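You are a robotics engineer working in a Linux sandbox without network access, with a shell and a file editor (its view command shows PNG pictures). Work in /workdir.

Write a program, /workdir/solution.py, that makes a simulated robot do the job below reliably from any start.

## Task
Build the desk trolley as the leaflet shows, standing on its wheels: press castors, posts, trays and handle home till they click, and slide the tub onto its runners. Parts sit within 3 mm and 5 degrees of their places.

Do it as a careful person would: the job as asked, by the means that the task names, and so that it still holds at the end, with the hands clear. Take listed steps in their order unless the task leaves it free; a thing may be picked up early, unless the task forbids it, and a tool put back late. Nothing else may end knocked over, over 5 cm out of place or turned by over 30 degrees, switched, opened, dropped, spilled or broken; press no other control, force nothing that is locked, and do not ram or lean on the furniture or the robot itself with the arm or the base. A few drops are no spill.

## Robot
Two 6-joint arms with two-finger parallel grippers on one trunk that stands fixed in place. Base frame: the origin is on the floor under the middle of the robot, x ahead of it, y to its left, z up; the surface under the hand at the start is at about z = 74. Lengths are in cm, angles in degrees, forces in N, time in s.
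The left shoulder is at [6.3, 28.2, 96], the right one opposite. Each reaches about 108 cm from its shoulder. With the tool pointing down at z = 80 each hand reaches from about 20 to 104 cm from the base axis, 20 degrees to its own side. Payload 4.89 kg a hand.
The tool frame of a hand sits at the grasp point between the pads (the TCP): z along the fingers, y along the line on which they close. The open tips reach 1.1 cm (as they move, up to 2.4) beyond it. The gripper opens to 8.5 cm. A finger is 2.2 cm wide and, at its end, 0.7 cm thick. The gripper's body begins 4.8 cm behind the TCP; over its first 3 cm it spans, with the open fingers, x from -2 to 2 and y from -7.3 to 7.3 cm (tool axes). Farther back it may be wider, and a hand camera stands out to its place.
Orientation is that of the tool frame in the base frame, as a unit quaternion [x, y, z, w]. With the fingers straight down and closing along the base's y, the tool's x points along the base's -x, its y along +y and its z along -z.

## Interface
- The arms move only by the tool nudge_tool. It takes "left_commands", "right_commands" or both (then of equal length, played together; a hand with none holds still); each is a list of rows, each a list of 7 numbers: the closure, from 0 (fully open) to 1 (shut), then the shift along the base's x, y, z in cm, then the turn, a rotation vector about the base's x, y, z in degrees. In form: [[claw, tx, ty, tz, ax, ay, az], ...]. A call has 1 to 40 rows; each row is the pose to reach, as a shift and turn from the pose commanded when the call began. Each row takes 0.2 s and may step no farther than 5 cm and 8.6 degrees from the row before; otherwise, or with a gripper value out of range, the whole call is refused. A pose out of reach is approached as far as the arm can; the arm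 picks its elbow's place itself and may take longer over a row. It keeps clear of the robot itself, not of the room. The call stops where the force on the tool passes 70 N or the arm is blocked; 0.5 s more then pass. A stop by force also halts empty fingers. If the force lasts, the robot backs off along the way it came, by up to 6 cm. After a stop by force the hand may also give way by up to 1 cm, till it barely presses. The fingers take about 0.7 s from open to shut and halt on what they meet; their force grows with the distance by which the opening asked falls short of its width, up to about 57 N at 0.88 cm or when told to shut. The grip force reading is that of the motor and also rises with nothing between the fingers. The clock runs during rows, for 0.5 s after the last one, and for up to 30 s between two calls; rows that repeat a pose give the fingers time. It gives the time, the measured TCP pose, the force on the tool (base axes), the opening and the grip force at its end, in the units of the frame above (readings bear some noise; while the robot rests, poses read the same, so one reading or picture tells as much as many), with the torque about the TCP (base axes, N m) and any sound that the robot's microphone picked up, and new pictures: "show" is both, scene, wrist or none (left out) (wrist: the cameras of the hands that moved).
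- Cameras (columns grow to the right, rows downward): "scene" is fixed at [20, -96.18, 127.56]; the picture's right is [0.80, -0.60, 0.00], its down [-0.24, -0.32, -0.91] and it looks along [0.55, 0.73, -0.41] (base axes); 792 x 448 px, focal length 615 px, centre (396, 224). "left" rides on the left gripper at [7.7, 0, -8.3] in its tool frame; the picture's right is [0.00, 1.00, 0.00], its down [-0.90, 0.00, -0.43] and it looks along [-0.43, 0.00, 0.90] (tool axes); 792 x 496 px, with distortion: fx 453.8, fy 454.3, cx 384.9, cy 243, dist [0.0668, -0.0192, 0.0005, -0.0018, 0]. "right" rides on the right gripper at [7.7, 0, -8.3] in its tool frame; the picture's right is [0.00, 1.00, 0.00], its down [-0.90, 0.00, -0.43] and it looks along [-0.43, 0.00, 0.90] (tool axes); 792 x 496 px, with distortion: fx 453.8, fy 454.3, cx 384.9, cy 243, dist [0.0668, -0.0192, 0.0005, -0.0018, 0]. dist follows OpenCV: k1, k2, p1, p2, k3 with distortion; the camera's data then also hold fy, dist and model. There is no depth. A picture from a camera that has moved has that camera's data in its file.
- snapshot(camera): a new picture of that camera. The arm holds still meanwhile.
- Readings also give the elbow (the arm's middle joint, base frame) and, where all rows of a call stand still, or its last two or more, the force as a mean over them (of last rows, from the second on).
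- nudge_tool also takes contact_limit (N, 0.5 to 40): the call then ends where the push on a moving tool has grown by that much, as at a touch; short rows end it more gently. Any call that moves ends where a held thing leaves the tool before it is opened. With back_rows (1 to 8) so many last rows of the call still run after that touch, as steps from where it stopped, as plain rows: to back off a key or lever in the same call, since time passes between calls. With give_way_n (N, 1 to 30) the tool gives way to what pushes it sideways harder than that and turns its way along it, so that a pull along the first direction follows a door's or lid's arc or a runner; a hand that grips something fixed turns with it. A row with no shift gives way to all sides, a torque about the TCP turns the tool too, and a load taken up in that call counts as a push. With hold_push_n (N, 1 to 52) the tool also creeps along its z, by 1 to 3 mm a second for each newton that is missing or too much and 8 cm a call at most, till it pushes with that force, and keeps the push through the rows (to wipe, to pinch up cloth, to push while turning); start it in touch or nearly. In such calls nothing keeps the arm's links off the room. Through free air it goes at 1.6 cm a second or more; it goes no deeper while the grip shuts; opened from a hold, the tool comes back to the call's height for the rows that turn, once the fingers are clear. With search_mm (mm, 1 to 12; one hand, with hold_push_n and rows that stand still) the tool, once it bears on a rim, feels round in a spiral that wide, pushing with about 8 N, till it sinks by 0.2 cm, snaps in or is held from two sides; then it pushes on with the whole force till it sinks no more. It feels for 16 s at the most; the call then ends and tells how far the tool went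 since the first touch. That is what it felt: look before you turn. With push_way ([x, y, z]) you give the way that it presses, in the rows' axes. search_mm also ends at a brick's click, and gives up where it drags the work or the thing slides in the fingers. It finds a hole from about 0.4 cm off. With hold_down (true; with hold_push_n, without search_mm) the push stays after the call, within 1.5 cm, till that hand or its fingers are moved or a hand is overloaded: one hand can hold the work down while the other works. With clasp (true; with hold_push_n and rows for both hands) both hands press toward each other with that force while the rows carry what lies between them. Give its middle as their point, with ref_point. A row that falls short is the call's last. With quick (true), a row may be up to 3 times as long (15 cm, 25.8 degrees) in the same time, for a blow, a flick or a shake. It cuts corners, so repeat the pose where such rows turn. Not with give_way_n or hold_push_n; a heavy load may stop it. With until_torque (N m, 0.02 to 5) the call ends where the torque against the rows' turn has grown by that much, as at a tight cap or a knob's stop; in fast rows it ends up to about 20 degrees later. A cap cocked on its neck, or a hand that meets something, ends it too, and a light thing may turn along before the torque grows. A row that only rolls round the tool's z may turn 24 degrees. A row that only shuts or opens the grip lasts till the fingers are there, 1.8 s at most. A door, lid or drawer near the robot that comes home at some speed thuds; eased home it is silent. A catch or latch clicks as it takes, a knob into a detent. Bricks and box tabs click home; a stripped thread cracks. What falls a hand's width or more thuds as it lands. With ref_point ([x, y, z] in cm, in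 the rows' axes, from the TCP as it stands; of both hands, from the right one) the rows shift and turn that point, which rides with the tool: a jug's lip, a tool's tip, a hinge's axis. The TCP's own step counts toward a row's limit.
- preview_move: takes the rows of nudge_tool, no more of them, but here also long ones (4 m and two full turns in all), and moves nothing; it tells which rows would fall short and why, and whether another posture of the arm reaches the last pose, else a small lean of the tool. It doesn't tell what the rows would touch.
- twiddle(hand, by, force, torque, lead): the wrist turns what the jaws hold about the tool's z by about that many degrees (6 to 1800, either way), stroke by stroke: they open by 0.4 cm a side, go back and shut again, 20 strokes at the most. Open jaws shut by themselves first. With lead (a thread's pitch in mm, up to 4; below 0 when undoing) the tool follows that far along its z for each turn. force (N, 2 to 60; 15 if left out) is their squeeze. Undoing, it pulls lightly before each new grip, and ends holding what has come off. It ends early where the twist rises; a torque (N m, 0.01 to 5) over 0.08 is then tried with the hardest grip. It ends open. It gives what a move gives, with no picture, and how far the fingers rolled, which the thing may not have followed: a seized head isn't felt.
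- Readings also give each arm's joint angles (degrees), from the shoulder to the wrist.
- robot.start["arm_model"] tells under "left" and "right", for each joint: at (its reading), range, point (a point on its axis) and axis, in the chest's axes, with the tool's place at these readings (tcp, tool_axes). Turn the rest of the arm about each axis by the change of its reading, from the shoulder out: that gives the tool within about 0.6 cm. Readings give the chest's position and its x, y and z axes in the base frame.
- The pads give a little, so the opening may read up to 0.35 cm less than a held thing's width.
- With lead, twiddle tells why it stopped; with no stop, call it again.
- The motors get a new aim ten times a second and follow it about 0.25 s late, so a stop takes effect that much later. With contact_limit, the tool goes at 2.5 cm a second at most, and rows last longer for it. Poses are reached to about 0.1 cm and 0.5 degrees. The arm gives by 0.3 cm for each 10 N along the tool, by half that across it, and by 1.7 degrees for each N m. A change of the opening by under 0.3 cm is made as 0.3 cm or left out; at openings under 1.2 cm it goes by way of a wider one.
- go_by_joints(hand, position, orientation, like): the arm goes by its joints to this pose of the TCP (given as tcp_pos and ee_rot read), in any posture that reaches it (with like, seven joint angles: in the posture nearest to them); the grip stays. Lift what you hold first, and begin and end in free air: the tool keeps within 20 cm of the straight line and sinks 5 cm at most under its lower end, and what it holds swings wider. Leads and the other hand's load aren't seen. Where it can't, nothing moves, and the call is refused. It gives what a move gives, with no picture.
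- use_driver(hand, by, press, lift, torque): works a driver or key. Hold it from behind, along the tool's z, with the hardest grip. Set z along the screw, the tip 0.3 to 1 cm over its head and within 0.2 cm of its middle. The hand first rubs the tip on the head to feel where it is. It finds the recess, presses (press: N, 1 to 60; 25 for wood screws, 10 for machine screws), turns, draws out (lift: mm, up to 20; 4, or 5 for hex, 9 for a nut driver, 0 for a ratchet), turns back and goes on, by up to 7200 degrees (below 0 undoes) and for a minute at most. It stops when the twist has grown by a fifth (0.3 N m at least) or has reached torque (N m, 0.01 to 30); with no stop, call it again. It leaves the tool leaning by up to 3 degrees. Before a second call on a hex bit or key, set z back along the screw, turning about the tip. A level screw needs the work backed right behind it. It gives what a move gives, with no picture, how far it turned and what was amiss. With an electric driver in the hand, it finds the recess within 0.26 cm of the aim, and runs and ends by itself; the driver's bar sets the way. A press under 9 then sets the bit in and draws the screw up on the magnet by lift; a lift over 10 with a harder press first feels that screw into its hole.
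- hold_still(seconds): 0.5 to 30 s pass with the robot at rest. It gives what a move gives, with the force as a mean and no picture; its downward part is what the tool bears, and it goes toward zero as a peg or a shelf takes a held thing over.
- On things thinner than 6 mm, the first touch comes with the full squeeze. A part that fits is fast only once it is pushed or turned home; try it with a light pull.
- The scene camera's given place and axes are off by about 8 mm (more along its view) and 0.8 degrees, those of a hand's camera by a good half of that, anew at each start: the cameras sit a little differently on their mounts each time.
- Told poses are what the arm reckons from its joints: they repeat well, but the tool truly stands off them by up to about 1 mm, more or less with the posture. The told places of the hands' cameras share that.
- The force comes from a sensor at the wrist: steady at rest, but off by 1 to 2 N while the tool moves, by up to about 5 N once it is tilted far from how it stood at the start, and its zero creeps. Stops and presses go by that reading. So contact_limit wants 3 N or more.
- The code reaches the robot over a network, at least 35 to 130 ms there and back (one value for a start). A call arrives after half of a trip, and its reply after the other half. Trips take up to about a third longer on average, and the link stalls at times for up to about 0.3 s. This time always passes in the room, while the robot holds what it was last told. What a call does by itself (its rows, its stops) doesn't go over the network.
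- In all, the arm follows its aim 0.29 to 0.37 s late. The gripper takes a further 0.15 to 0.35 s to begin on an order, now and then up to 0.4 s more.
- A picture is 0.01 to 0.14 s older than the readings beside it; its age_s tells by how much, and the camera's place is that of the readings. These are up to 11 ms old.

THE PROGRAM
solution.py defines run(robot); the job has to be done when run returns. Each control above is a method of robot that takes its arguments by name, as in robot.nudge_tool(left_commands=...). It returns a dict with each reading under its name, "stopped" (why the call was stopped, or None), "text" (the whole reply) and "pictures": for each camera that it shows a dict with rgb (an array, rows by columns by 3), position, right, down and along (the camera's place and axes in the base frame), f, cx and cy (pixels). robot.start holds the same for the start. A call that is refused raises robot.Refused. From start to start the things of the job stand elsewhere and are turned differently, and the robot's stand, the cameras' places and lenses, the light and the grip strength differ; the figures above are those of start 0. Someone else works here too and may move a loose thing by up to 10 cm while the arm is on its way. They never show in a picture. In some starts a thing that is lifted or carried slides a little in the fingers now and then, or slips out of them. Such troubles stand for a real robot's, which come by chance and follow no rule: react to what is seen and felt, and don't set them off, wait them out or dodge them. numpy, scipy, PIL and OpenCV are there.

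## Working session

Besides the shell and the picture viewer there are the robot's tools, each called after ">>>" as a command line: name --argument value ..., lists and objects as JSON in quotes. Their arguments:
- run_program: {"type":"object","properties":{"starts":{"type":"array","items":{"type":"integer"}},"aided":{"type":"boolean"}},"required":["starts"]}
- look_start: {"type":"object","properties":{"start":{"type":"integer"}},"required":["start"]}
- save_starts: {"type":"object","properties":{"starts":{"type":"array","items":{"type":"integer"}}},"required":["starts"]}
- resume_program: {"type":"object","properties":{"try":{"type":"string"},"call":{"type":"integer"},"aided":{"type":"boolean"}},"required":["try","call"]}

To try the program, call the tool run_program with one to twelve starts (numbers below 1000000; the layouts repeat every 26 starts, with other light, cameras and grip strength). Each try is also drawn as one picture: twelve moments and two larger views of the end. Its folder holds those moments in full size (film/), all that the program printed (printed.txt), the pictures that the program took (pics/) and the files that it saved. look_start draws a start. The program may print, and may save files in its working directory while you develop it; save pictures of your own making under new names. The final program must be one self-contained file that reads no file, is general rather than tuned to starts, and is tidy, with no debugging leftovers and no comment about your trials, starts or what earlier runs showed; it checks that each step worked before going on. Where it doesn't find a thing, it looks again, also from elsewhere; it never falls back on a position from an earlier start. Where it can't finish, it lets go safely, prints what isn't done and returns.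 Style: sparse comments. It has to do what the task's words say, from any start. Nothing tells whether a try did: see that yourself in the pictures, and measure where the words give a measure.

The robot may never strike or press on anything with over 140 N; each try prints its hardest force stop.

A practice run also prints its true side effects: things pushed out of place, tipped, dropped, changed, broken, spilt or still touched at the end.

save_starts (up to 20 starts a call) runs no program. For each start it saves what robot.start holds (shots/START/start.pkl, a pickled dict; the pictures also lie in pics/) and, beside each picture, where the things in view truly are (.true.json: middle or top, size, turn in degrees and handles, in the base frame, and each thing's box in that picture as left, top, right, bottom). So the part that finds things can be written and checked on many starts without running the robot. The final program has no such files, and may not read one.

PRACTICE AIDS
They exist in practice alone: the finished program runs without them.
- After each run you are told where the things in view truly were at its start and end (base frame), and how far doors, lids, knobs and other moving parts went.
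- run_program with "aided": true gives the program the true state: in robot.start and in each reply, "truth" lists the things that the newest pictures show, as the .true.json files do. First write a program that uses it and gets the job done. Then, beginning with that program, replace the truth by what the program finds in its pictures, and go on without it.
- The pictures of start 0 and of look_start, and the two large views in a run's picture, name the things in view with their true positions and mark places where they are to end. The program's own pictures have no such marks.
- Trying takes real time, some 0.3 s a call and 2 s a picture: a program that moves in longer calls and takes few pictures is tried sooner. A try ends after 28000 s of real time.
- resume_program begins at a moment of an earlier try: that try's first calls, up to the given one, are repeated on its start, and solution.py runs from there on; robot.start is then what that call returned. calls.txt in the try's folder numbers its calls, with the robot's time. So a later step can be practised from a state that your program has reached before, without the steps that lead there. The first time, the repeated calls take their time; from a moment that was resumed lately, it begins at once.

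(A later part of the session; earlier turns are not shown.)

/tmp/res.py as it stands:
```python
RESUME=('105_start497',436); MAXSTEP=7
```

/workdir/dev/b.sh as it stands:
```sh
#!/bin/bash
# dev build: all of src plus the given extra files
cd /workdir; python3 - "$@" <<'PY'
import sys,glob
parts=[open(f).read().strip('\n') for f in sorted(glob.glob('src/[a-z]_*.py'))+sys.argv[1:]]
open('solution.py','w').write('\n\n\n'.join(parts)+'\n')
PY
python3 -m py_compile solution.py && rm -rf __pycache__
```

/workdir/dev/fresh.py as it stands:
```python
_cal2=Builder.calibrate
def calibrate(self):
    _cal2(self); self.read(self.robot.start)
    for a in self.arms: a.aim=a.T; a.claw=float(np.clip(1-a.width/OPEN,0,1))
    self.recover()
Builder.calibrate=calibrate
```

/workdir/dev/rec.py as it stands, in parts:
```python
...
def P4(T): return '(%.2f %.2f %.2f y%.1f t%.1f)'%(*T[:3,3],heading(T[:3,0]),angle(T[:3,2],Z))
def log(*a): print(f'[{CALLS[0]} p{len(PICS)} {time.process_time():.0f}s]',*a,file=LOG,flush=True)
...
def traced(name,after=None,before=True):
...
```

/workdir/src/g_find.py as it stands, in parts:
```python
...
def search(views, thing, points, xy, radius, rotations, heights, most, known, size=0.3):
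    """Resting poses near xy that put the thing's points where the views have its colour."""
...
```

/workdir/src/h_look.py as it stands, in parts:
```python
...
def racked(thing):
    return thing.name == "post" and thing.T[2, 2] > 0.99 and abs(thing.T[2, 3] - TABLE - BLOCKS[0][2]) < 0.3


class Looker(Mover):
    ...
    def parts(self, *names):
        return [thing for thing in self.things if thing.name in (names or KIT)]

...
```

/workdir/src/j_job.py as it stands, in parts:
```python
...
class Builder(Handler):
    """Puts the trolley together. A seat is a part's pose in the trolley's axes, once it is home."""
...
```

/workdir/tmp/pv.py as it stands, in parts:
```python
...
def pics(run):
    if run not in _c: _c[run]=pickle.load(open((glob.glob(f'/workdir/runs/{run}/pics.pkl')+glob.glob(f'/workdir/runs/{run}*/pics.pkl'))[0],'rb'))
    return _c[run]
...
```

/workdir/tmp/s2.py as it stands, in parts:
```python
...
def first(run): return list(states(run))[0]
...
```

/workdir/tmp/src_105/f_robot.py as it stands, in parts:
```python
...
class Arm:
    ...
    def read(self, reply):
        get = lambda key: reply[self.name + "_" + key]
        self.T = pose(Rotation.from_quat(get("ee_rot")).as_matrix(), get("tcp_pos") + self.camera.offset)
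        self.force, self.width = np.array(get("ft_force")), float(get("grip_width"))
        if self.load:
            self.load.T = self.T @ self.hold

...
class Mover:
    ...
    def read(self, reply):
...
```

>>> resume_program --try "105_start497" --call 436

```text
start 497: the program ran to its end; ended at 954 s after 91 calls; force stops 0; side effects: none; picture: runs/106_start497/film.png
truly, at the start (base frame, cm): desk trolley base middle [81.5, -6.5, 75.3], turned -90.0 degrees; small hanging tub middle [69.8, -50.0, 75.8], turned 84.0 degrees; small castor middle [63.5, -6.1, 74.7], turned 136.0 degrees; small castor middle [78.0, -25.3, 74.8], turned 178.0 degrees; small castor middle [69.2, -17.7, 74.7], turned -13.0 degrees; small castor middle [94.4, -25.0, 74.7], turned -105.0 degrees; short post middle [66.6, 38.8, 79.5], turned -96.0 degrees; short post middle [66.1, 33.8, 79.5], turned -96.0 degrees; short post middle [65.5, 28.9, 79.5], turned -96.0 degrees; short post middle [64.9, 23.9, 79.5], turned -96.0 degrees; desk trolley shelf middle [91.0, 33.7, 75.3], turned -139.0 degrees; desk trolley top middle [92.1, -41.1, 75.8], turned -17.0 degrees; small push handle middle [95.2, 1.0, 75.7], turned 163.0 degrees; short post middle [72.0, 38.2, 79.5], turned -96.0 degrees; short post middle [71.4, 33.2, 79.5], turned -96.0 degrees; short post middle [70.9, 28.3, 79.5], turned -96.0 degrees
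truly, at the end (base frame, cm): desk trolley base middle [78.8, -7.0, 80.4], turned 91.0 degrees; small hanging tub middle [69.8, -50.0, 75.8], turned 84.0 degrees; small castor middle [73.3, -16.3, 78.2], turned -131.0 degrees; small castor middle [72.9, 2.1, 78.2], turned 128.0 degrees; short post middle [66.6, 38.8, 79.5], turned -96.0 degrees; short post middle [66.1, 33.8, 79.5], turned -96.0 degrees; short post middle [65.5, 28.9, 79.5], turned -96.0 degrees; short post middle [73.3, -16.3, 85.4], turned -78.0 degrees; desk trolley shelf middle [91.0, 33.7, 75.3], turned -139.0 degrees; desk trolley top middle [92.1, -41.1, 75.8], turned -17.0 degrees; small push handle middle [87.2, -57.5, 75.7], turned 102.0 degrees; short post middle [72.0, 38.2, 79.5], turned -96.0 degrees; short post middle [71.4, 33.2, 79.5], turned -96.0 degrees; short post middle [70.9, 28.3, 79.5], turned -96.0 degrees; short post middle [84.7, -16.1, 85.4], turned 3.0 degrees; small castor hood middle [72.9, -15.7, 76.2], turned to 103.2 degrees (shut 0.0, open 360.0)
truly, parts that move: small castor hood turns from 0 (shut) to 360 (open) degrees: 103.2 at the start, 103.2 to 103.2 on the way, 103.2 at the end
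```

```bash
cd /workdir; cut -c1-260 runs/106_start497/log.txt
```

```text
[436 p0 1s] recover
[462 p12 12s]    take_stock -> base(78.40 -6.48 79.13 y90.5 t0.0) shelf(90.91 33.78 73.98 y41.4 t0.0) top(92.04 -40.99 75.11 y-16.8 t0.0) tub(69.81 -49.94 74.05 y83.6 t0.0) handle(87.77 -60.04 76.54 y101.6 t133.3) 3 8
[462 p12 12s] == step 6 wall 520
[462 p12 12s] mount_post [-9.2 -5.7  0. ] 0
[470 p15 13s]    examine -> post(80.73 -4.79 80.69 y113.4 t0.7) pics [12, 14, 13] scores [0.78]
[477 p16 13s]    approach -> right post(80.74 -4.61 80.53 y111.9 t0.8) G(w2.0 o3.6 c0.17) tool (80.90 -4.56 87.84 y-113.1 t160.9) pics [15] scores [0.84]
[479 p16 13s]    close -> 1.99
[487 p18 13s]    measure -> post(84.32 -15.55 85.14 y-179.4 t0.5) base(78.45 -6.43 79.11 y90.3 t0.3) hold [ 2.52 -0.04  6.76]  pics [16, 17] scores [0.72, 0.86]
[491 p18 13s]    dip [ 0.08 -0.05  0.58] [0.  0.4 5.2]
[491 p18 13s]    insert -> [ 0.08 -0.05  0.58] [0.  0.4 5.2] tool (84.22 -15.62 89.47 y-45.1 t160.3)
[495 p18 13s]    heard: snap
[495 p18 13s]    relax (84.28 -15.63 88.81 y-45.0 t160.6) [ 0.3  0.3 18.2] True
[498 p18 13s] == step 7 wall 565
[498 p18 13s] mount_post [-9.2  5.7  0. ] 0
[505 p19 14s]    approach -> left post(64.88 24.05 75.77 y-3.1 t0.4) G(w2.0 o3.6 c0.17) tool (64.88 24.05 83.23 y86.7 t160.7) pics [18] scores [0.78]
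[507 p19 14s]    close -> 1.99
[514 p21 15s]    measure -> post(72.76 -15.73 85.10 y15.6 t0.7) base(78.72 -6.66 79.12 y90.5 t0.3) hold [2.4  0.03 7.01]  pics [19, 20] scores [0.68, 0.82]
[519 p21 15s]    dip [ 0.05 -0.05  0.34] [0.8 0.4 0.5]
[519 p21 15s]    insert -> [ 0.05 -0.05  0.34] [0.8 0.4 0.5] tool (73.15 -16.03 89.43 y105.3 t161.1)
[524 p21 15s]    heard: snap
[524 p21 15s]    relax (73.22 -16.11 89.12 y105.2 t160.6) [-0.7 -0.5 25.1] True
[527 p21 15s] == step 8 wall 600
[527 p21 15s] end
```

```bash
cd /workdir; cat > dev/t_stray.py <<'E'
_fi=find_inside
def find_inside(views,*a):
    r=_fi(views,*a) if len(views)<6 else None
    log('   find_inside',len(views),r and (P4(r.T),r.score)); return r
_fetch=Builder.fetch
def fetch(self,name,*a,**k):
    hid=[t for t in self.parts('post') if not racked(t) and self.wanted['shelf']]
    for t in hid: t.name='stray'
    try: return _fetch(self,name,*a,**k)
    finally:
        for t in hid: t.name='post'
Builder.fetch=fetch
traced('look_into')
E
echo "RESUME=('092_start15',500); MAXSTEP=11" > /tmp/res.py; dev/b.sh dev/rec.py /tmp/res.py dev/fresh.py dev/t_stray.py; head -3 runs/092_start15/calls.txt; wc -l runs/092_start15/calls.txt
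```

```text
1 2.0 s nudge_tool
2 4.4 s nudge_tool
3 4.5 s snapshot
500 runs/092_start15/calls.txt
```

>>> resume_program --try "092_start15" --call 500

```text
start 15: the program ran to its end; ended at 1548 s after 309 calls; force stops 0; side effects: none; picture: runs/107_start15/film.png
truly, at the start (base frame, cm): desk trolley base middle [81.5, -11.5, 75.3], turned -90.0 degrees; small hanging tub middle [70.2, -52.6, 75.8], turned -83.0 degrees; small castor middle [93.1, -15.8, 74.7], turned -114.0 degrees; small castor middle [91.1, -25.5, 74.7], turned 54.0 degrees; small castor middle [65.5, -9.8, 74.7], turned 95.0 degrees; small castor middle [69.1, -21.6, 74.6], turned -69.0 degrees; short post middle [66.1, 33.6, 79.5], turned -78.0 degrees; short post middle [67.2, 28.7, 79.5], turned -78.0 degrees; short post middle [68.2, 23.8, 79.5], turned -78.0 degrees; short post middle [69.3, 18.9, 79.5], turned -78.0 degrees; desk trolley shelf middle [96.5, 29.2, 75.3], turned 53.0 degrees; desk trolley top middle [91.8, -49.9, 75.8], turned -16.0 degrees; small push handle middle [63.8, 5.1, 75.7], turned -163.0 degrees; short post middle [71.4, 34.7, 79.5], turned -78.0 degrees; short post middle [72.4, 29.8, 79.5], turned -78.0 degrees; short post middle [73.5, 24.9, 79.5], turned -78.0 degrees
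truly, at the end (base frame, cm): desk trolley base middle [78.9, -11.9, 80.4], turned 91.0 degrees; small hanging tub middle [70.2, -52.6, 75.8], turned -83.0 degrees; short post middle [66.1, 33.6, 79.5], turned -78.0 degrees; short post middle [67.2, 28.7, 79.5], turned -78.0 degrees; short post middle [73.4, -21.2, 85.4], turned 36.0 degrees; short post middle [84.8, -20.9, 95.5], turned 155.0 degrees; desk trolley shelf middle [78.9, -11.9, 90.5], turned 91.0 degrees; desk trolley top middle [91.8, -49.9, 75.8], turned -16.0 degrees; small push handle middle [87.0, 12.5, 75.7], turned -118.0 degrees; short post middle [71.4, 34.7, 79.5], turned -78.0 degrees; short post middle [73.0, -2.8, 85.4], turned -14.0 degrees; short post middle [84.4, -2.5, 85.4], turned 44.0 degrees; short post middle [84.8, -20.9, 85.4], turned -46.0 degrees; small castor hood middle [84.8, -20.2, 76.2], turned to -143.3 degrees (shut 0.0, open 360.0); small castor wheel middle [84.8, -20.0, 75.5], turned to -56.7 degrees (shut 0.0, open 360.0); small castor hood middle [72.8, -20.8, 76.2], turned to 88.6 degrees (shut 0.0, open 360.0)
truly, parts that move: small castor hood turns from 0 (shut) to 360 (open) degrees: -143.3 at the start, -143.3 to -143.3 on the way, -143.3 at the end; small castor wheel turns from 0 (shut) to 360 (open) degrees: -56.7 at the start, -56.7 to -56.7 on the way, -56.7 at the end; small castor hood turns from 0 (shut) to 360 (open) degrees: 88.6 at the start, 88.6 to 88.6 on the way, 88.6 at the end
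the shelf is not where it was
```

```bash
cd /workdir; grep -v "dip\|relax\|heard\|close ->\|insert ->" runs/107_start15/log.txt | cut -c1-260
```

```text
[500 p0 1s] recover
[527 p12 9s]    find_inside 12 None
[527 p12 9s]    find_inside 12 None
[527 p12 9s]    find_inside 12 None
[527 p12 9s]    find_inside 12 None
[527 p12 10s] look_into shelf(78.64 -12.18 79.10 y-89.0 t0.1)
[538 p16 14s]    find_inside 4 ('(76.99 -13.81 80.55 y-156.4 t89.9)', np.float64(0.8096092843774892))
[538 p16 14s]    take_stock -> base(78.64 -12.18 79.10 y-89.0 t0.1) shelf(96.58 29.17 74.01 y52.9 t0.1) top(91.89 -49.90 75.09 y-15.8 t0.0) tub(70.29 -52.61 74.06 y97.4 t0.1) handle(88.30 14.88 76.52 y-117.6 t133.3) post(76.99 -13.81 80.55 y-156.4 t89.9) 3 7
[538 p16 14s] == step 7 wall 573
[538 p16 14s] mount_post [ 9.2 -5.7  0. ] 0
[545 p17 15s]    approach -> right post(68.28 23.86 75.72 y6.2 t0.5) G(w2.0 o3.6 c0.17) tool (68.29 23.79 83.06 y-143.7 t160.3) pics [16] scores [0.82]
[555 p19 16s]    measure -> post(73.11 -21.57 85.12 y121.3 t1.5) base(78.59 -12.17 79.08 y-88.9 t0.1) hold [2.53 0.05 6.79]  pics [17, 18] scores [0.76, 0.86]
[565 p19 16s] == step 8 wall 609
[565 p19 16s] mount_post [-9.2  5.7  0. ] 0
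[573 p20 16s]    approach -> left post(73.56 24.92 75.80 y0.2 t0.1) G(w2.0 o3.6 c0.17) tool (73.60 24.91 83.18 y-44.9 t160.0) pics [19] scores [0.81]
[584 p22 17s]    measure -> post(84.10 -3.09 84.76 y120.2 t0.7) base(78.55 -12.06 79.12 y-88.6 t0.2) hold [2.32 0.03 7.3 ]  pics [20, 21] scores [0.66, 0.86]
[595 p22 17s] == step 9 wall 652
[595 p22 17s] mount_post [-9.2 -5.7  0. ] 0
[601 p23 18s]    approach -> left post(72.52 29.86 75.76 y-1.6 t0.1) G(w2.0 o3.6 c0.17) tool (72.51 29.87 83.12 y-151.5 t160.1) pics [22] scores [0.81]
[612 p25 19s]    measure -> post(72.58 -3.03 84.96 y61.4 t1.2) base(78.61 -11.84 79.15 y-88.7 t0.2) hold [ 2.48 -0.04  6.9 ]  pics [23, 24] scores [0.71, 0.68]
[624 p25 19s] == step 10 wall 692
[624 p25 19s] mount_tray shelf 1
[624 p25 20s] clear_away post(76.99 -13.81 80.55 y-156.4 t89.9) base(78.61 -11.84 79.15 y-88.7 t0.2)
[637 p28 20s]    examine -> post(76.85 -13.79 80.58 y-66.2 t90.0) pics [25, 27, 26] scores [0.78]
[644 p29 22s]    approach -> right post(76.83 -13.75 80.54 y-21.4 t90.1) G(w2.0 o3.4 c0.91) tool (76.20 -12.31 82.34 y-66.3 t160.1) pics [28] scores [0.85]
[647 p29 22s] put_aside right  None
[647 p29 22s] set_down right (92.00 -11.70 75.01 y-0.0 t90.0)
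[652 p29 23s]    STOP row 12 (right hand): touch; the [91.98, -10.13, 76.78] [-1.5, 1.2, 1.3]
[664 p32 25s]    leaning_posts -> [ 0.   -0.02  0.03] [-0.03 -0.02  0.04] [ 0.02 -0.07  0.  ] [-0.12 -0.04  0.01] 0 base(78.74 -12.07 79.14 y-89.0 t0.1) pics [29, 30, 31] scores [0.83, 0.71, 0.78, 0.78, 0.73]
[671 p35 29s]    examine -> shelf(96.60 29.18 74.05 y-127.1 t0.2) pics [32, 34, 33] scores [0.85]
[674 p36 29s] !! approach the shelf is not where it was pics [35] scores [0.06]
[674 p36 29s] recover
[702 p48 35s]    take_stock -> base(78.74 -12.06 79.12 y-89.1 t0.2) top(91.88 -49.89 75.11 y-15.9 t0.0) tub(70.27 -52.61 74.07 y97.4 t0.1) handle(88.30 14.87 76.54 y-117.6 t133.3) post(92.04 -11.77 75.03 y-9.7 t90.0) shelf(90.35 32.22 74.01 y53.1 t0.0) 3 4
[702 p48 35s] mount_tray shelf 1
[710 p51 36s]    leaning_posts -> [-0.01 -0.02  0.04] [-0.02  0.02  0.08] [ 0.03 -0.04  0.05] [-0.1   0.01  0.01] 0 base(78.74 -12.07 79.14 y-89.0 t0.2) pics [48, 49, 50] scores [0.81, 0.73, 0.75, 0.76, 0.76]
[716 p54 40s]    examine -> shelf(90.34 32.26 74.03 y53.2 t0.1) pics [51, 53, 52] scores [0.85]
[723 p55 40s]    approach -> left shelf(90.27 32.22 74.03 y53.2 t0.1) G(w0.6 o3.0 c0.29) tool (85.10 36.29 77.50 y-126.8 t175.1) pics [54] scores [0.76]
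[736 p58 44s]    measure -> shelf(78.65 -12.01 92.66 y91.1 t0.5) base(78.71 -12.04 79.16 y-89.0 t0.1) hold [-0.2  -6.54  3.35]  pics [55, 56, 57] scores [0.69, 0.75]
[749 p60 45s]    lay_in -> (0.01 -0.02 0.14 y0.0 t0.1) pics [58, 59] scores [0.61, 0.74]
[749 p60 45s] poke shelf(78.72 -12.00 89.43 y91.0 t0.1) [0.   0.   0.55]
[756 p61 45s]    approach -> right shelf(78.70 -11.99 89.37 y91.1 t0.2) G(w0.0 o0.0 c0.00) tool (78.63 -11.99 93.02 y-88.7 t179.5) pics [60] scores [0.86]
[767 p61 45s] == step 11 wall 897
[767 p61 45s] mount_post [9.2 5.7 0. ] 1
[778 p64 47s]    examine -> post(92.04 -11.82 75.07 y-90.2 t90.3) pics [61, 63, 62] scores [0.83]
[785 p65 47s]    approach -> left post(91.99 -11.80 75.07 y-90.3 t90.2) G(w2.0 o3.6 c1.09) tool (92.05 -2.65 76.48 y-90.2 t130.0) pics [64] scores [0.77]
[797 p67 48s]    measure -> post(84.62 -21.06 95.10 y-58.4 t1.2) base(78.93 -11.91 79.15 y-88.7 t0.1) hold [4.79 0.1  8.06]  pics [65, 66] scores [0.68, 0.86]
[809 p67 48s] == step 12 wall 960
[809 p67 48s] end
```

```bash
cd /workdir
cat > tmp/slips.py <<'E'
import glob,re,collections
seen=set(); tot=collections.Counter(); bad=[]
for f in sorted(glob.glob('/workdir/runs/*/log.txt')):
    run=f.split('/')[-2]
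    if int(run[:3])<60: continue
    L=open(f).read().split('\n'); step=0
    for i,l in enumerate(L):
        m=re.search(r'== step (\d+)',l)
        if m: step=int(m.group(1))
        m=re.search(r'!! (\w+) the (\w+) slipped',l)
        if not m: continue
        where,part=m.groups(); tot[part,where]+=1
        j=next((k for k in range(i+1,len(L)) if '== step' in L[k]),None)
        troubles=[re.sub(r' pics.*','',x.split('!! ')[1]) for x in L[i+1:j] if '!! ' in x]
        ts=next((x for x in L[i:j] if 'take_stock ->' in x),'')
        npost=ts.split()[-1] if ts else '?'
        want=8 if step<=6 else 8-(step-6) if step<=10 else 4-(step-11) if step<=15 else 0
        miss= (part=='post' and str(want)!=npost) or (part in('handle','shelf','top','tub') and part+'(' not in ts)
        if j is None and 'built' in open(f[:-7]+'printed.txt').read(): j=-1
        if j is None or miss: print(run,'step',step,part,where,'UNFINISHED' if j is None else 'went on','MISSING'*miss,troubles[:3])
print(tot)
E
python3 tmp/slips.py | cut -c1-260
```

```text
060_start286 step 7 post insert went on MISSING []
060_start288 step 9 post insert went on MISSING ["steady the trolley can't be held"]
060_start288 step 12 post insert went on MISSING []
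060_start289 step 12 post insert UNFINISHED  ['measure the post or the trolley is not where it was', 'put_aside there is no free spot for the post', 'put_aside there is no free spot for the post']
060_start290 step 7 post insert went on MISSING []
060_start290 step 9 post insert went on MISSING []
060_start290 step 11 post insert went on MISSING []
060_start290 step 12 post insert went on MISSING ['inspect the post is not where it was']
060_start291 step 7 post insert went on MISSING []
060_start291 step 9 post insert went on MISSING []
060_start291 step 11 post insert went on MISSING ['inspect the post is not where it was']
060_start298 step 6 post insert went on MISSING []
060_start298 step 8 post insert went on MISSING []
060_start298 step 12 post insert went on MISSING ['insert the post slipped out of the fingers']
060_start298 step 12 post insert went on MISSING []
060_start298 step 13 post insert went on MISSING ['inspect the post is not where it was']
060_start299 step 7 post insert went on MISSING ['inspect the post is not where it was']
060_start299 step 9 post insert went on MISSING []
060_start299 step 11 post insert went on MISSING []
060_start299 step 12 post insert UNFINISHED MISSING ["make_room the post can't be gripped where it lies", "make_room the post can't be gripped where it lies", "make_room the post can't be gripped where it lies"]
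060_start302 step 11 post insert went on MISSING []
060_start302 step 12 post insert went on MISSING []
060_start304 step 11 post insert went on MISSING ['inspect the post is not where it was']
060_start307 step 6 post insert went on MISSING []
060_start307 step 7 post insert went on MISSING []
060_start307 step 8 post insert went on MISSING []
060_start307 step 9 post insert went on MISSING []
060_start307 step 11 post insert went on MISSING []
060_start311 step 6 post insert went on MISSING []
060_start311 step 13 post insert went on MISSING []
068_start314 step 6 post insert went on MISSING ['inspect the post is not where it was', 'inspect the post is not where it was', 'inspect the post is not where it was']
068_start314 step 8 post insert went on MISSING ['inspect the post is not where it was', 'inspect the post is not where it was', 'inspect the post is not where it was']
068_start315 step 14 post insert UNFINISHED MISSING ['inspect the post is not where it was', 'fetch no post is in view', 'fetch no post is in view']
068_start324 step 14 post set_down UNFINISHED  ["make_room the post can't be gripped where it lies", "make_room the post can't be gripped where it lies", "make_room the post can't be gripped where it lies"]
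076_start375 step 6 post insert went on MISSING ['inspect the post is not where it was']
080_start398 step 9 post insert went on MISSING []
080_start409 step 17 tub hang_tub UNFINISHED  ["make_room the tub can't be gripped where it lies", "make_room the tub can't be gripped where it lies", "make_room the tub can't be gripped where it lies"]
081_start411 step 17 tub fetch UNFINISHED  ['close the fingers missed the tub', 'close the fingers missed the tub', 'close the fingers missed the tub']
081_start412 step 17 tub hang_tub UNFINISHED MISSING ['examine the tub is not where it was', 'fetch no tub is in view', 'fetch no tub is in view']
081_start416 step 17 tub fetch UNFINISHED  ['approach the tub is not where it was', 'close the fingers missed the tub', 'approach the tub is not where it was']
081_start417 step 16 handle hand_over UNFINISHED  ["insert the handle doesn't go into its place", 'put_aside there is no free spot for the handle', 'put_aside there is no free spot for the handle']
081_start418 step 17 tub hang_tub UNFINISHED MISSING ['fetch no tub is in view', 'fetch no tub is in view', 'fetch no tub is in view']
081_start419 step 5 handle set_down UNFINISHED  ['clear_away the handle is in the way', 'clear_away the handle is in the way', 'clear_away the handle is in the way']
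081_start421 step 17 tub fetch UNFINISHED  ['close the fingers missed the tub', 'close the fingers missed the tub', 'approach the tub is not where it was']
082_start419 step 17 tub hang_tub UNFINISHED MISSING ['fetch no tub is in view', 'examine the tub is not where it was', 'fetch no tub is in view']
082_start427 step 17 tub hang_tub UNFINISHED MISSING ['fetch no tub is in view', 'fetch no tub is in view', 'fetch no tub is in view']
082_start428 step 16 handle insert UNFINISHED MISSING ['fetch no handle is in view', 'fetch no handle is in view', 'examine the handle is not where it was']
086_start438 step 5 base carry_base UNFINISHED  ['approach the base is not where it was', 'take_stock the trolley is not in view', 'take_stock the trolley is not in view']
091_start13 step 5 base carry_base UNFINISHED  ['take_stock the trolley is not in view', 'take_stock the trolley is not in view', 'take_stock the trolley is not in view']
091_start19 step 5 base carry_base UNFINISHED  ['take_stock the trolley is not in view', 'take_stock the trolley is not in view', 'take_stock the trolley is not in view']
091_start7 step 5 base carry_base UNFINISHED  ['take_stock the trolley is not in view', 'take_stock the trolley is not in view', 'take_stock the trolley is not in view']
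092_start15 step 6 post insert went on MISSING ['examine the post is not where it was']
099_start462 step 14 post insert UNFINISHED MISSING ['examine the post is not where it was', 'fetch no post is in view', 'fetch no post is in view']
Counter({('post', 'insert'): 84, ('castor', 'insert'): 42, ('top', 'insert'): 22, ('shelf', 'insert'): 19, ('tub', 'hang_tub'): 14, ('handle', 'set_down'): 11, ('handle', 'insert'): 9, ('post', 'fetch'): 8, ('shelf', 'fetch'): 7, ('handle', 'hand_over'): 6, ('
```

```bash
cd /workdir; grep -n -B4 -A6 "post slipped" runs/099_start462/log.txt | cut -c1-300 | tail -24; sed -n 215,302p src/f_robot.py
```

```text
165-[654 p119 87s]    close -> 1.96
166-[657 p119 87s]    STOP row 8 (right hand): the held th [66.24, 6.64, 102.43] [-1.2, -0.6, 1.4]
167-[657 p119 87s]    heard: thud
168-[657 p119 87s]    travel right (59.75 27.32 87.14 y-74.9 t160.0) -> (69.17 -2.67 102.46 y-46.0 t159.9) [-0.06  3.  ] other (46.00 45.98 103.97 y169.5 t170.3)
169:[657 p119 87s] !! insert the post slipped out of the fingers pics [118] scores [0.77]
170-[657 p119 87s] recover
171-[658 p119 87s]    heard: thud, thud
172-[695 p134 102s] !! examine the post is not where it was pics [132, 131, 133] scores [0.08]
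173-[695 p134 102s]    take_stock -> base(74.68 -11.85 79.14 y-91.3 t0.1) top(88.80 -51.09 75.12 y-12.7 t0.1) tub(66.32 -52.53 74.03 y91.0 t0.1) handle(84.02 14.13 76.52 y-56.0 t133.2) 3 0
174-[695 p134 102s] mount_post [-9.2 -5.7  0. ] 1
175-[695 p134 102s] !! fetch no post is in view pics [132, 131, 133] scores [0.08]
    def drawn_in(self, arm, T):
        """The pose moved toward the shoulder till it is in reach."""
        toward = unit((arm.shoulder - T[:3, 3]) * (1, 1, 0))
        poses = [shifted(T, toward * d) for d in range(0, 40, 2)]
        return poses[int(np.argmax(arm.reaches(poses)))]

    def routes(self, arm, A, B):
        """Plain and low ways first, unless the robot has just cut one short."""
        raised = lambda T, z: self.drawn_in(arm, shifted(T, (z - T[2, 3]) * Z))
        if not arm.short:
            yield [B]
            for high in max(A[2, 3], B[2, 3]) + np.array([0, 4, 8, 13, 19, 26, 34]):
                up, over = raised(A, high), raised(B, high)
                for low in np.arange(A[2, 3], min(high - 2, A[2, 3] + 13), 4) if arm.load else ():
                    yield [raised(A, low), over, B]
                yield [up, over, B]
                if arm.load and apart(A, B)[1] > 45:
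                    yield [up, pose(B[:3, :3], up[:3, 3]), over, B]
                for shares in itertools.product((0.6, 0.8, 1), (0.7, 0.55, 0.4), (0.3, 0.7)) if arm.load else ():
                    corner = A[:3, 3] + (over[:3, 3] - A[:3, 3]) * shares
                    yield [raised(A, min(A[2, 3] + 2, high)), pose(B[:3, :3], corner), over, B]
        middle = course(arm.side, A, B, 4.0)
        back = [shifted(backed(T, 5), 5 * Z) for T in (A, B)]
        aside = lambda T, far: shifted(T, far * self.random.uniform((-1, -0.4, -0.2), (0.4, 1, 1)) * (1, arm.side, 1))
        for k in range(60):
            via = aside(middle[self.random.integers(len(middle))], 28)
            yield [back[0], via, back[1], B] if k % 2 else [via, B]
        for k in range(120):
            yield [aside(A, 25), *[aside(arm.rest, 12)] * (k % 2), aside(B, 20), B]

    def route(self, arm, goal, things):
        """Stops on a way to goal that keeps well off the things, and the poses along it."""
        start = arm.aim
        trunk_room = lambda poses: off_trunk(skeleton(arm.side, joints(arm.side, poses))[1]) / 2
        ends = self.clearance(arm, [start, goal], things, anyway=np.array([True, False]))
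        trunk_ends = trunk_room([start, goal])
        cramped = self.clearance(arm, [start], [])[0] < 0
        best = -np.inf, None, None
        for stops in self.routes(arm, start, goal) if ends[1] >= 0 else ():
            stops = [b for a, b in zip([start] + stops, stops) if max(apart(a, b)) > 0.01 or b is goal]
            path = np.concatenate([course(arm.side, a, b, 2.0) for a, b in zip([start] + stops, stops)])
            q = joints(arm.side, [start, *path])
            if np.abs(np.diff(q, axis=0)).max() > 25 or leeway(q).min() < min(leeway(q)[0], 0) - 0.5:
                continue
            if arm.load and path[:, 0, 3].min() < min(start[0, 3], goal[0, 3], self.table.edge + 8) - 1:
                continue
            near = np.array([np.linalg.norm(path[:, :3, 3] - T[:3, 3], axis=1) for T in (start, goal)])
            wanted = lambda ends: (np.clip(ends, -1, 2)[:, None] - 0.25 + 0.12 * near).min(0).clip(None, 2.0)
            room = self.clearance(arm, path, things, anyway=np.arange(len(path)) < 3 * cramped)
            spare = np.minimum(room - wanted(ends), trunk_room(path) - wanted(trunk_ends)).min()
            if spare > best[0] and room.min() > np.clip(ends[0] - 0.1, -3, 0.3):
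                best = spare, stops, path
            if best[0] >= 0:
                break
        return best[1:]

    def make_way(self, arm, poses):
        """Parks the other arm if it is idle and near any of the poses."""
        other = self.other(arm)
        if not other.grasp and self.clearance(arm, poses, other.things(), care=4, anyway=True).min() < 3:
            self.park(other)

    def travel(self, arm, goal, first=True):
        """To goal through free air; with first, an idle other arm has to make way."""
        other = self.other(arm)
        if first and not other.grasp:
            path = self.route(arm, goal, self.around(arm, [other]))[1]
            if path is not None:
                self.make_way(arm, path)
        for _ in range(6):
            stops = self.route(arm, goal, self.around(arm))[0]
            if stops and all(self.slide(arm, T, 3.0 if arm.load else 4.5) for T in stops):
                break
            if stops and not arm.short:
                raise Trouble("the arm met something on its way")
            if first and not other.grasp:
                self.park(other)
        else:
            raise Trouble("there is no free way for the arm")
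        if apart(arm.T, goal)[0] > 0.2 or apart(arm.T, goal)[1] > 0.7:
            self.pause()
        arm.aim = arm.T

    def park(self, arm):
        for up in (0, 8, 16):
            T = shifted(arm.rest, up * Z)
            if self.clearance(arm, [T])[0] > 2:
                return self.travel(arm, T, False) if apart(arm.T, T)[0] > 1 else None
```

View /workdir/runs/099_start462/film.png

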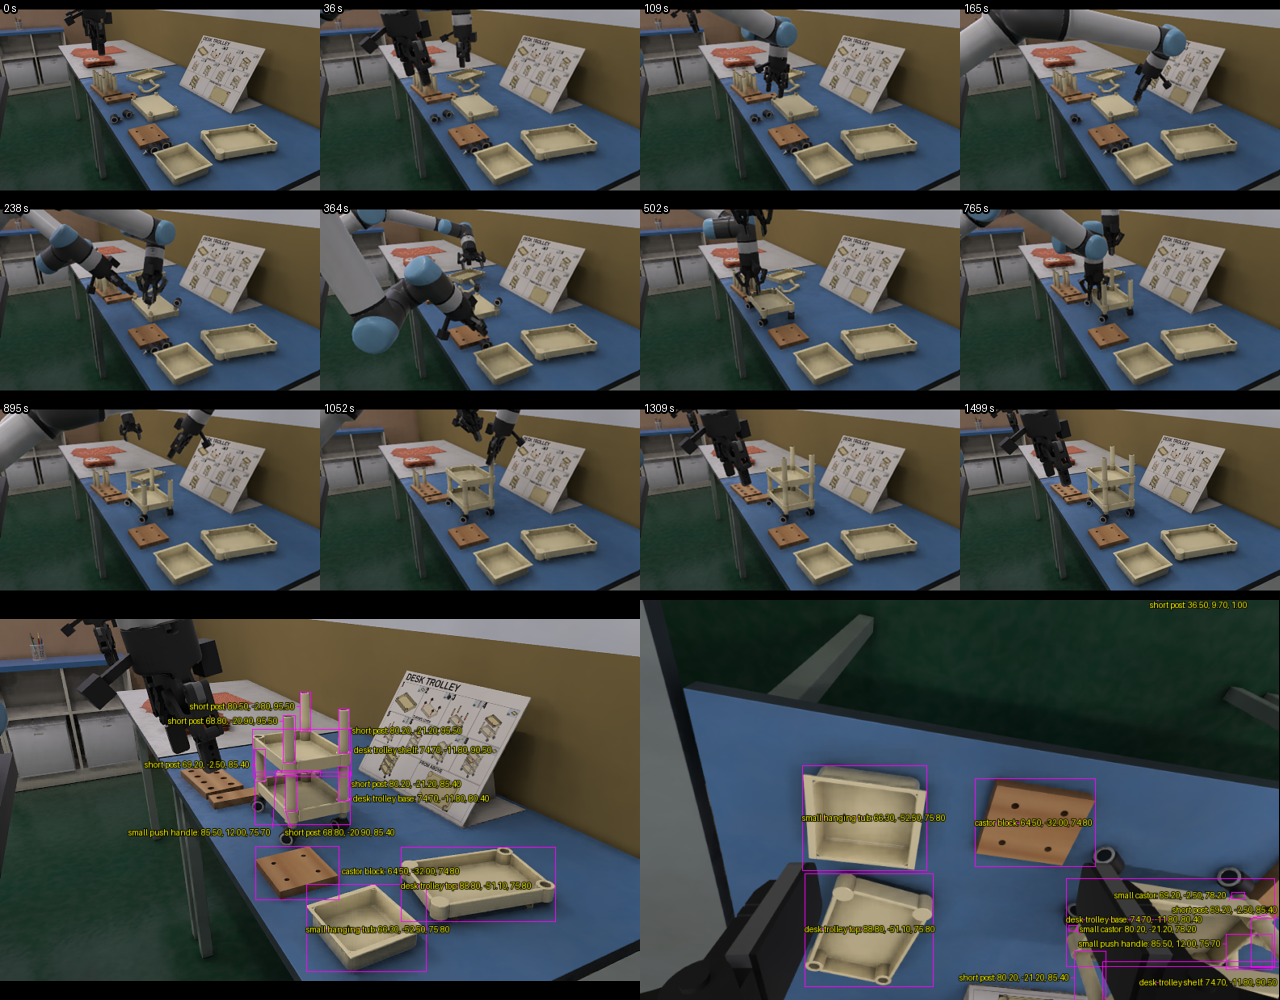

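```bash
cd /workdir; dev/b.sh; diff tmp/final_105.py solution.py; awk 'length>120' solution.py | wc -l; python3 -m pyflakes solution.py 2>&1 | head; cp solution.py tmp/final_108.py; rm -rf tmp/src_108; cp -r src tmp/src_108; df -h /workdir | tail -1
```

```text
1436c1436,1447
< def twin_edges(views, floor, size, others):
---
> def mesh(x, y):
>     return np.moveaxis(np.mgrid[-x:x + 0.01:0.1, -y:y + 0.01:0.1], 0, -1)
> 
> 
> def brightness(views, floor, grid, height, others):
>     """For each view: how light it is at the points of a grid over a floor, and which of them it sees."""
>     P = apply(floor, np.dstack([grid, np.full(grid.shape[:2], height)])).reshape(-1, 3)
>     seen = np.reshape([view.sees(P, others) for view in views], (-1, *grid.shape[:2]))
>     return np.log([sample(view.image(None), view.project(P)).mean(1) + 4 for view in views]).reshape(seen.shape), seen
> 
> 
> def twin_edges(views, floor, grid, others):
1438d1448
<     grid, near = (np.moveaxis(np.mgrid[-x:x + 0.01:0.1, -y:y + 0.01:0.1], 0, -1) for x, y in (size, (4.5, 4.5)))
1441,1443c1451
<         P = apply(floor, np.dstack([grid, np.full(grid.shape[:2], height)])).reshape(-1, 3)
<         seen = np.reshape([view.sees(P, others) for view in views], (-1, *grid.shape[:2]))
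<         light = np.log([sample(view.image(None), view.project(P)).mean(1) + 4 for view in views]).reshape(seen.shape)
---
>         light, seen = brightness(views, floor, grid, height, others)
1448c1456
<             along, aside = np.moveaxis(near @ axes, 2, 0)
---
>             along, aside = np.moveaxis(mesh(4.5, 4.5) @ axes, 2, 0)
1456a1465,1475
> def dark_bores(views, floor, grid, others):
>     """Poses at which a post may stand on a floor, as its top shows a dark hole in a light ring."""
>     light, seen = brightness(views, floor, grid, SPIGOT + POST, others)
>     r = np.linalg.norm(mesh(1, 1), axis=2)
>     ring, hole = (k / k.sum() for k in (np.abs(r - 0.9) < 0.08, np.abs(r - 0.5) < 0.2))
>     contrast = np.clip([cv2.filter2D(k, -1, ring - hole) for k in light], -0.4, 0.4)
>     merit = ((contrast * seen).sum(0) / (seen.sum(0) + 0.7)).ravel()
>     best = [k for k in np.argsort(-merit)[:200] if merit[k] > 0.15]
>     return distinct([floor @ flat(*grid.reshape(-1, 2)[k], SPIGOT, 0) for k in best], 2, 1.5, 15)
> 
> 
1458c1477
<     """A post that lies in a tray or the tub, whose colour it shares."""
---
>     """A post that lies or stands in a tray or the tub, whose colour it shares."""
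1461a1481,1482
>     if not views:
>         return None
1463,1466c1484,1490
<     fits = [refit(views, fit.at(T @ flat(0, 0, 0, end) @ pose(turn(Y, 90), -fit.pivot[2] * X)), others, CLOSE)
<             for T in (twin_edges(views, floor, size, others) if views else ()) for end in (0, 180)]
<     clear = lambda fit: min(thing.distance(apply(fit.T, post.core)).min() for thing in known) > 0.4
<     return max((fit for fit in fits if fit.score > 0.7 and clear(fit)), key=SCORE, default=None)
---
>     lying = [T @ flat(0, 0, 0, end) @ pose(turn(Y, 90), -fit.pivot[2] * X)
>              for T in twin_edges(views, floor, mesh(*size), others) for end in (0, 180)]
>     fits = [refit(views, fit.at(T), others, CLOSE) for T in lying + dark_bores(views, floor, mesh(*size), others)]
>     shaft = post.core[post.core[:, 2] > 0]
>     clear = lambda fit: min(thing.distance(apply(fit.T, shaft)).min() for thing in known) > 0.4
>     plain = lambda fit: fit.score > (0.55 if fit.T[2, 2] > 0.99 else 0.7)
>     return max((fit for fit in fits if plain(fit) and clear(fit)), key=SCORE, default=None)
1769c1793,1794
<         for tray in [new_part("shelf", self.trolley.T @ self.deck)] + self.parts(*LARGE):
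---
>         basins = [new_part("shelf", self.trolley.T @ self.deck)] + self.parts(*LARGE)
>         for tray in basins:
1774a1800,1802
>         for tray in basins:
>             if missing("post") > 0:
>                 self.look_into(tray)
1790a1819,1826
>     def look_into(self, tray):
>         """Seeks a post in a tray from close by."""
>         arm, views, P = self.nearer(tray), [], apply(tray.T, 0.6 * CORNERS + RIM * Z)
>         with contextlib.suppress(Trouble):
>             for _ in range(4):
>                 views.append(self.watch(arm, P, None, [view.eye for view in views], (10, 22, 35), (33, 38)))
>         self.note("post", find_inside(views, new_part("post"), tray, self.things[1:]))
> 
2607,2609c2643,2645
<             for tray in self.parts(name):
<                 if room_for(tray, [tray.T], [self.trolley])[0] < 0 and self.any_grasp(tray):
<                     self.clear_away(tray, self.trolley)
---
>             for part in self.parts(name, "post"):
>                 if room_for(part, [part.T], [self.trolley])[0] < 0.3 and self.any_grasp(part):
>                     self.clear_away(part, self.trolley)
0
python3.13: No module named pyflakes
/dev/vda        252G   36G   46G  44% /
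```

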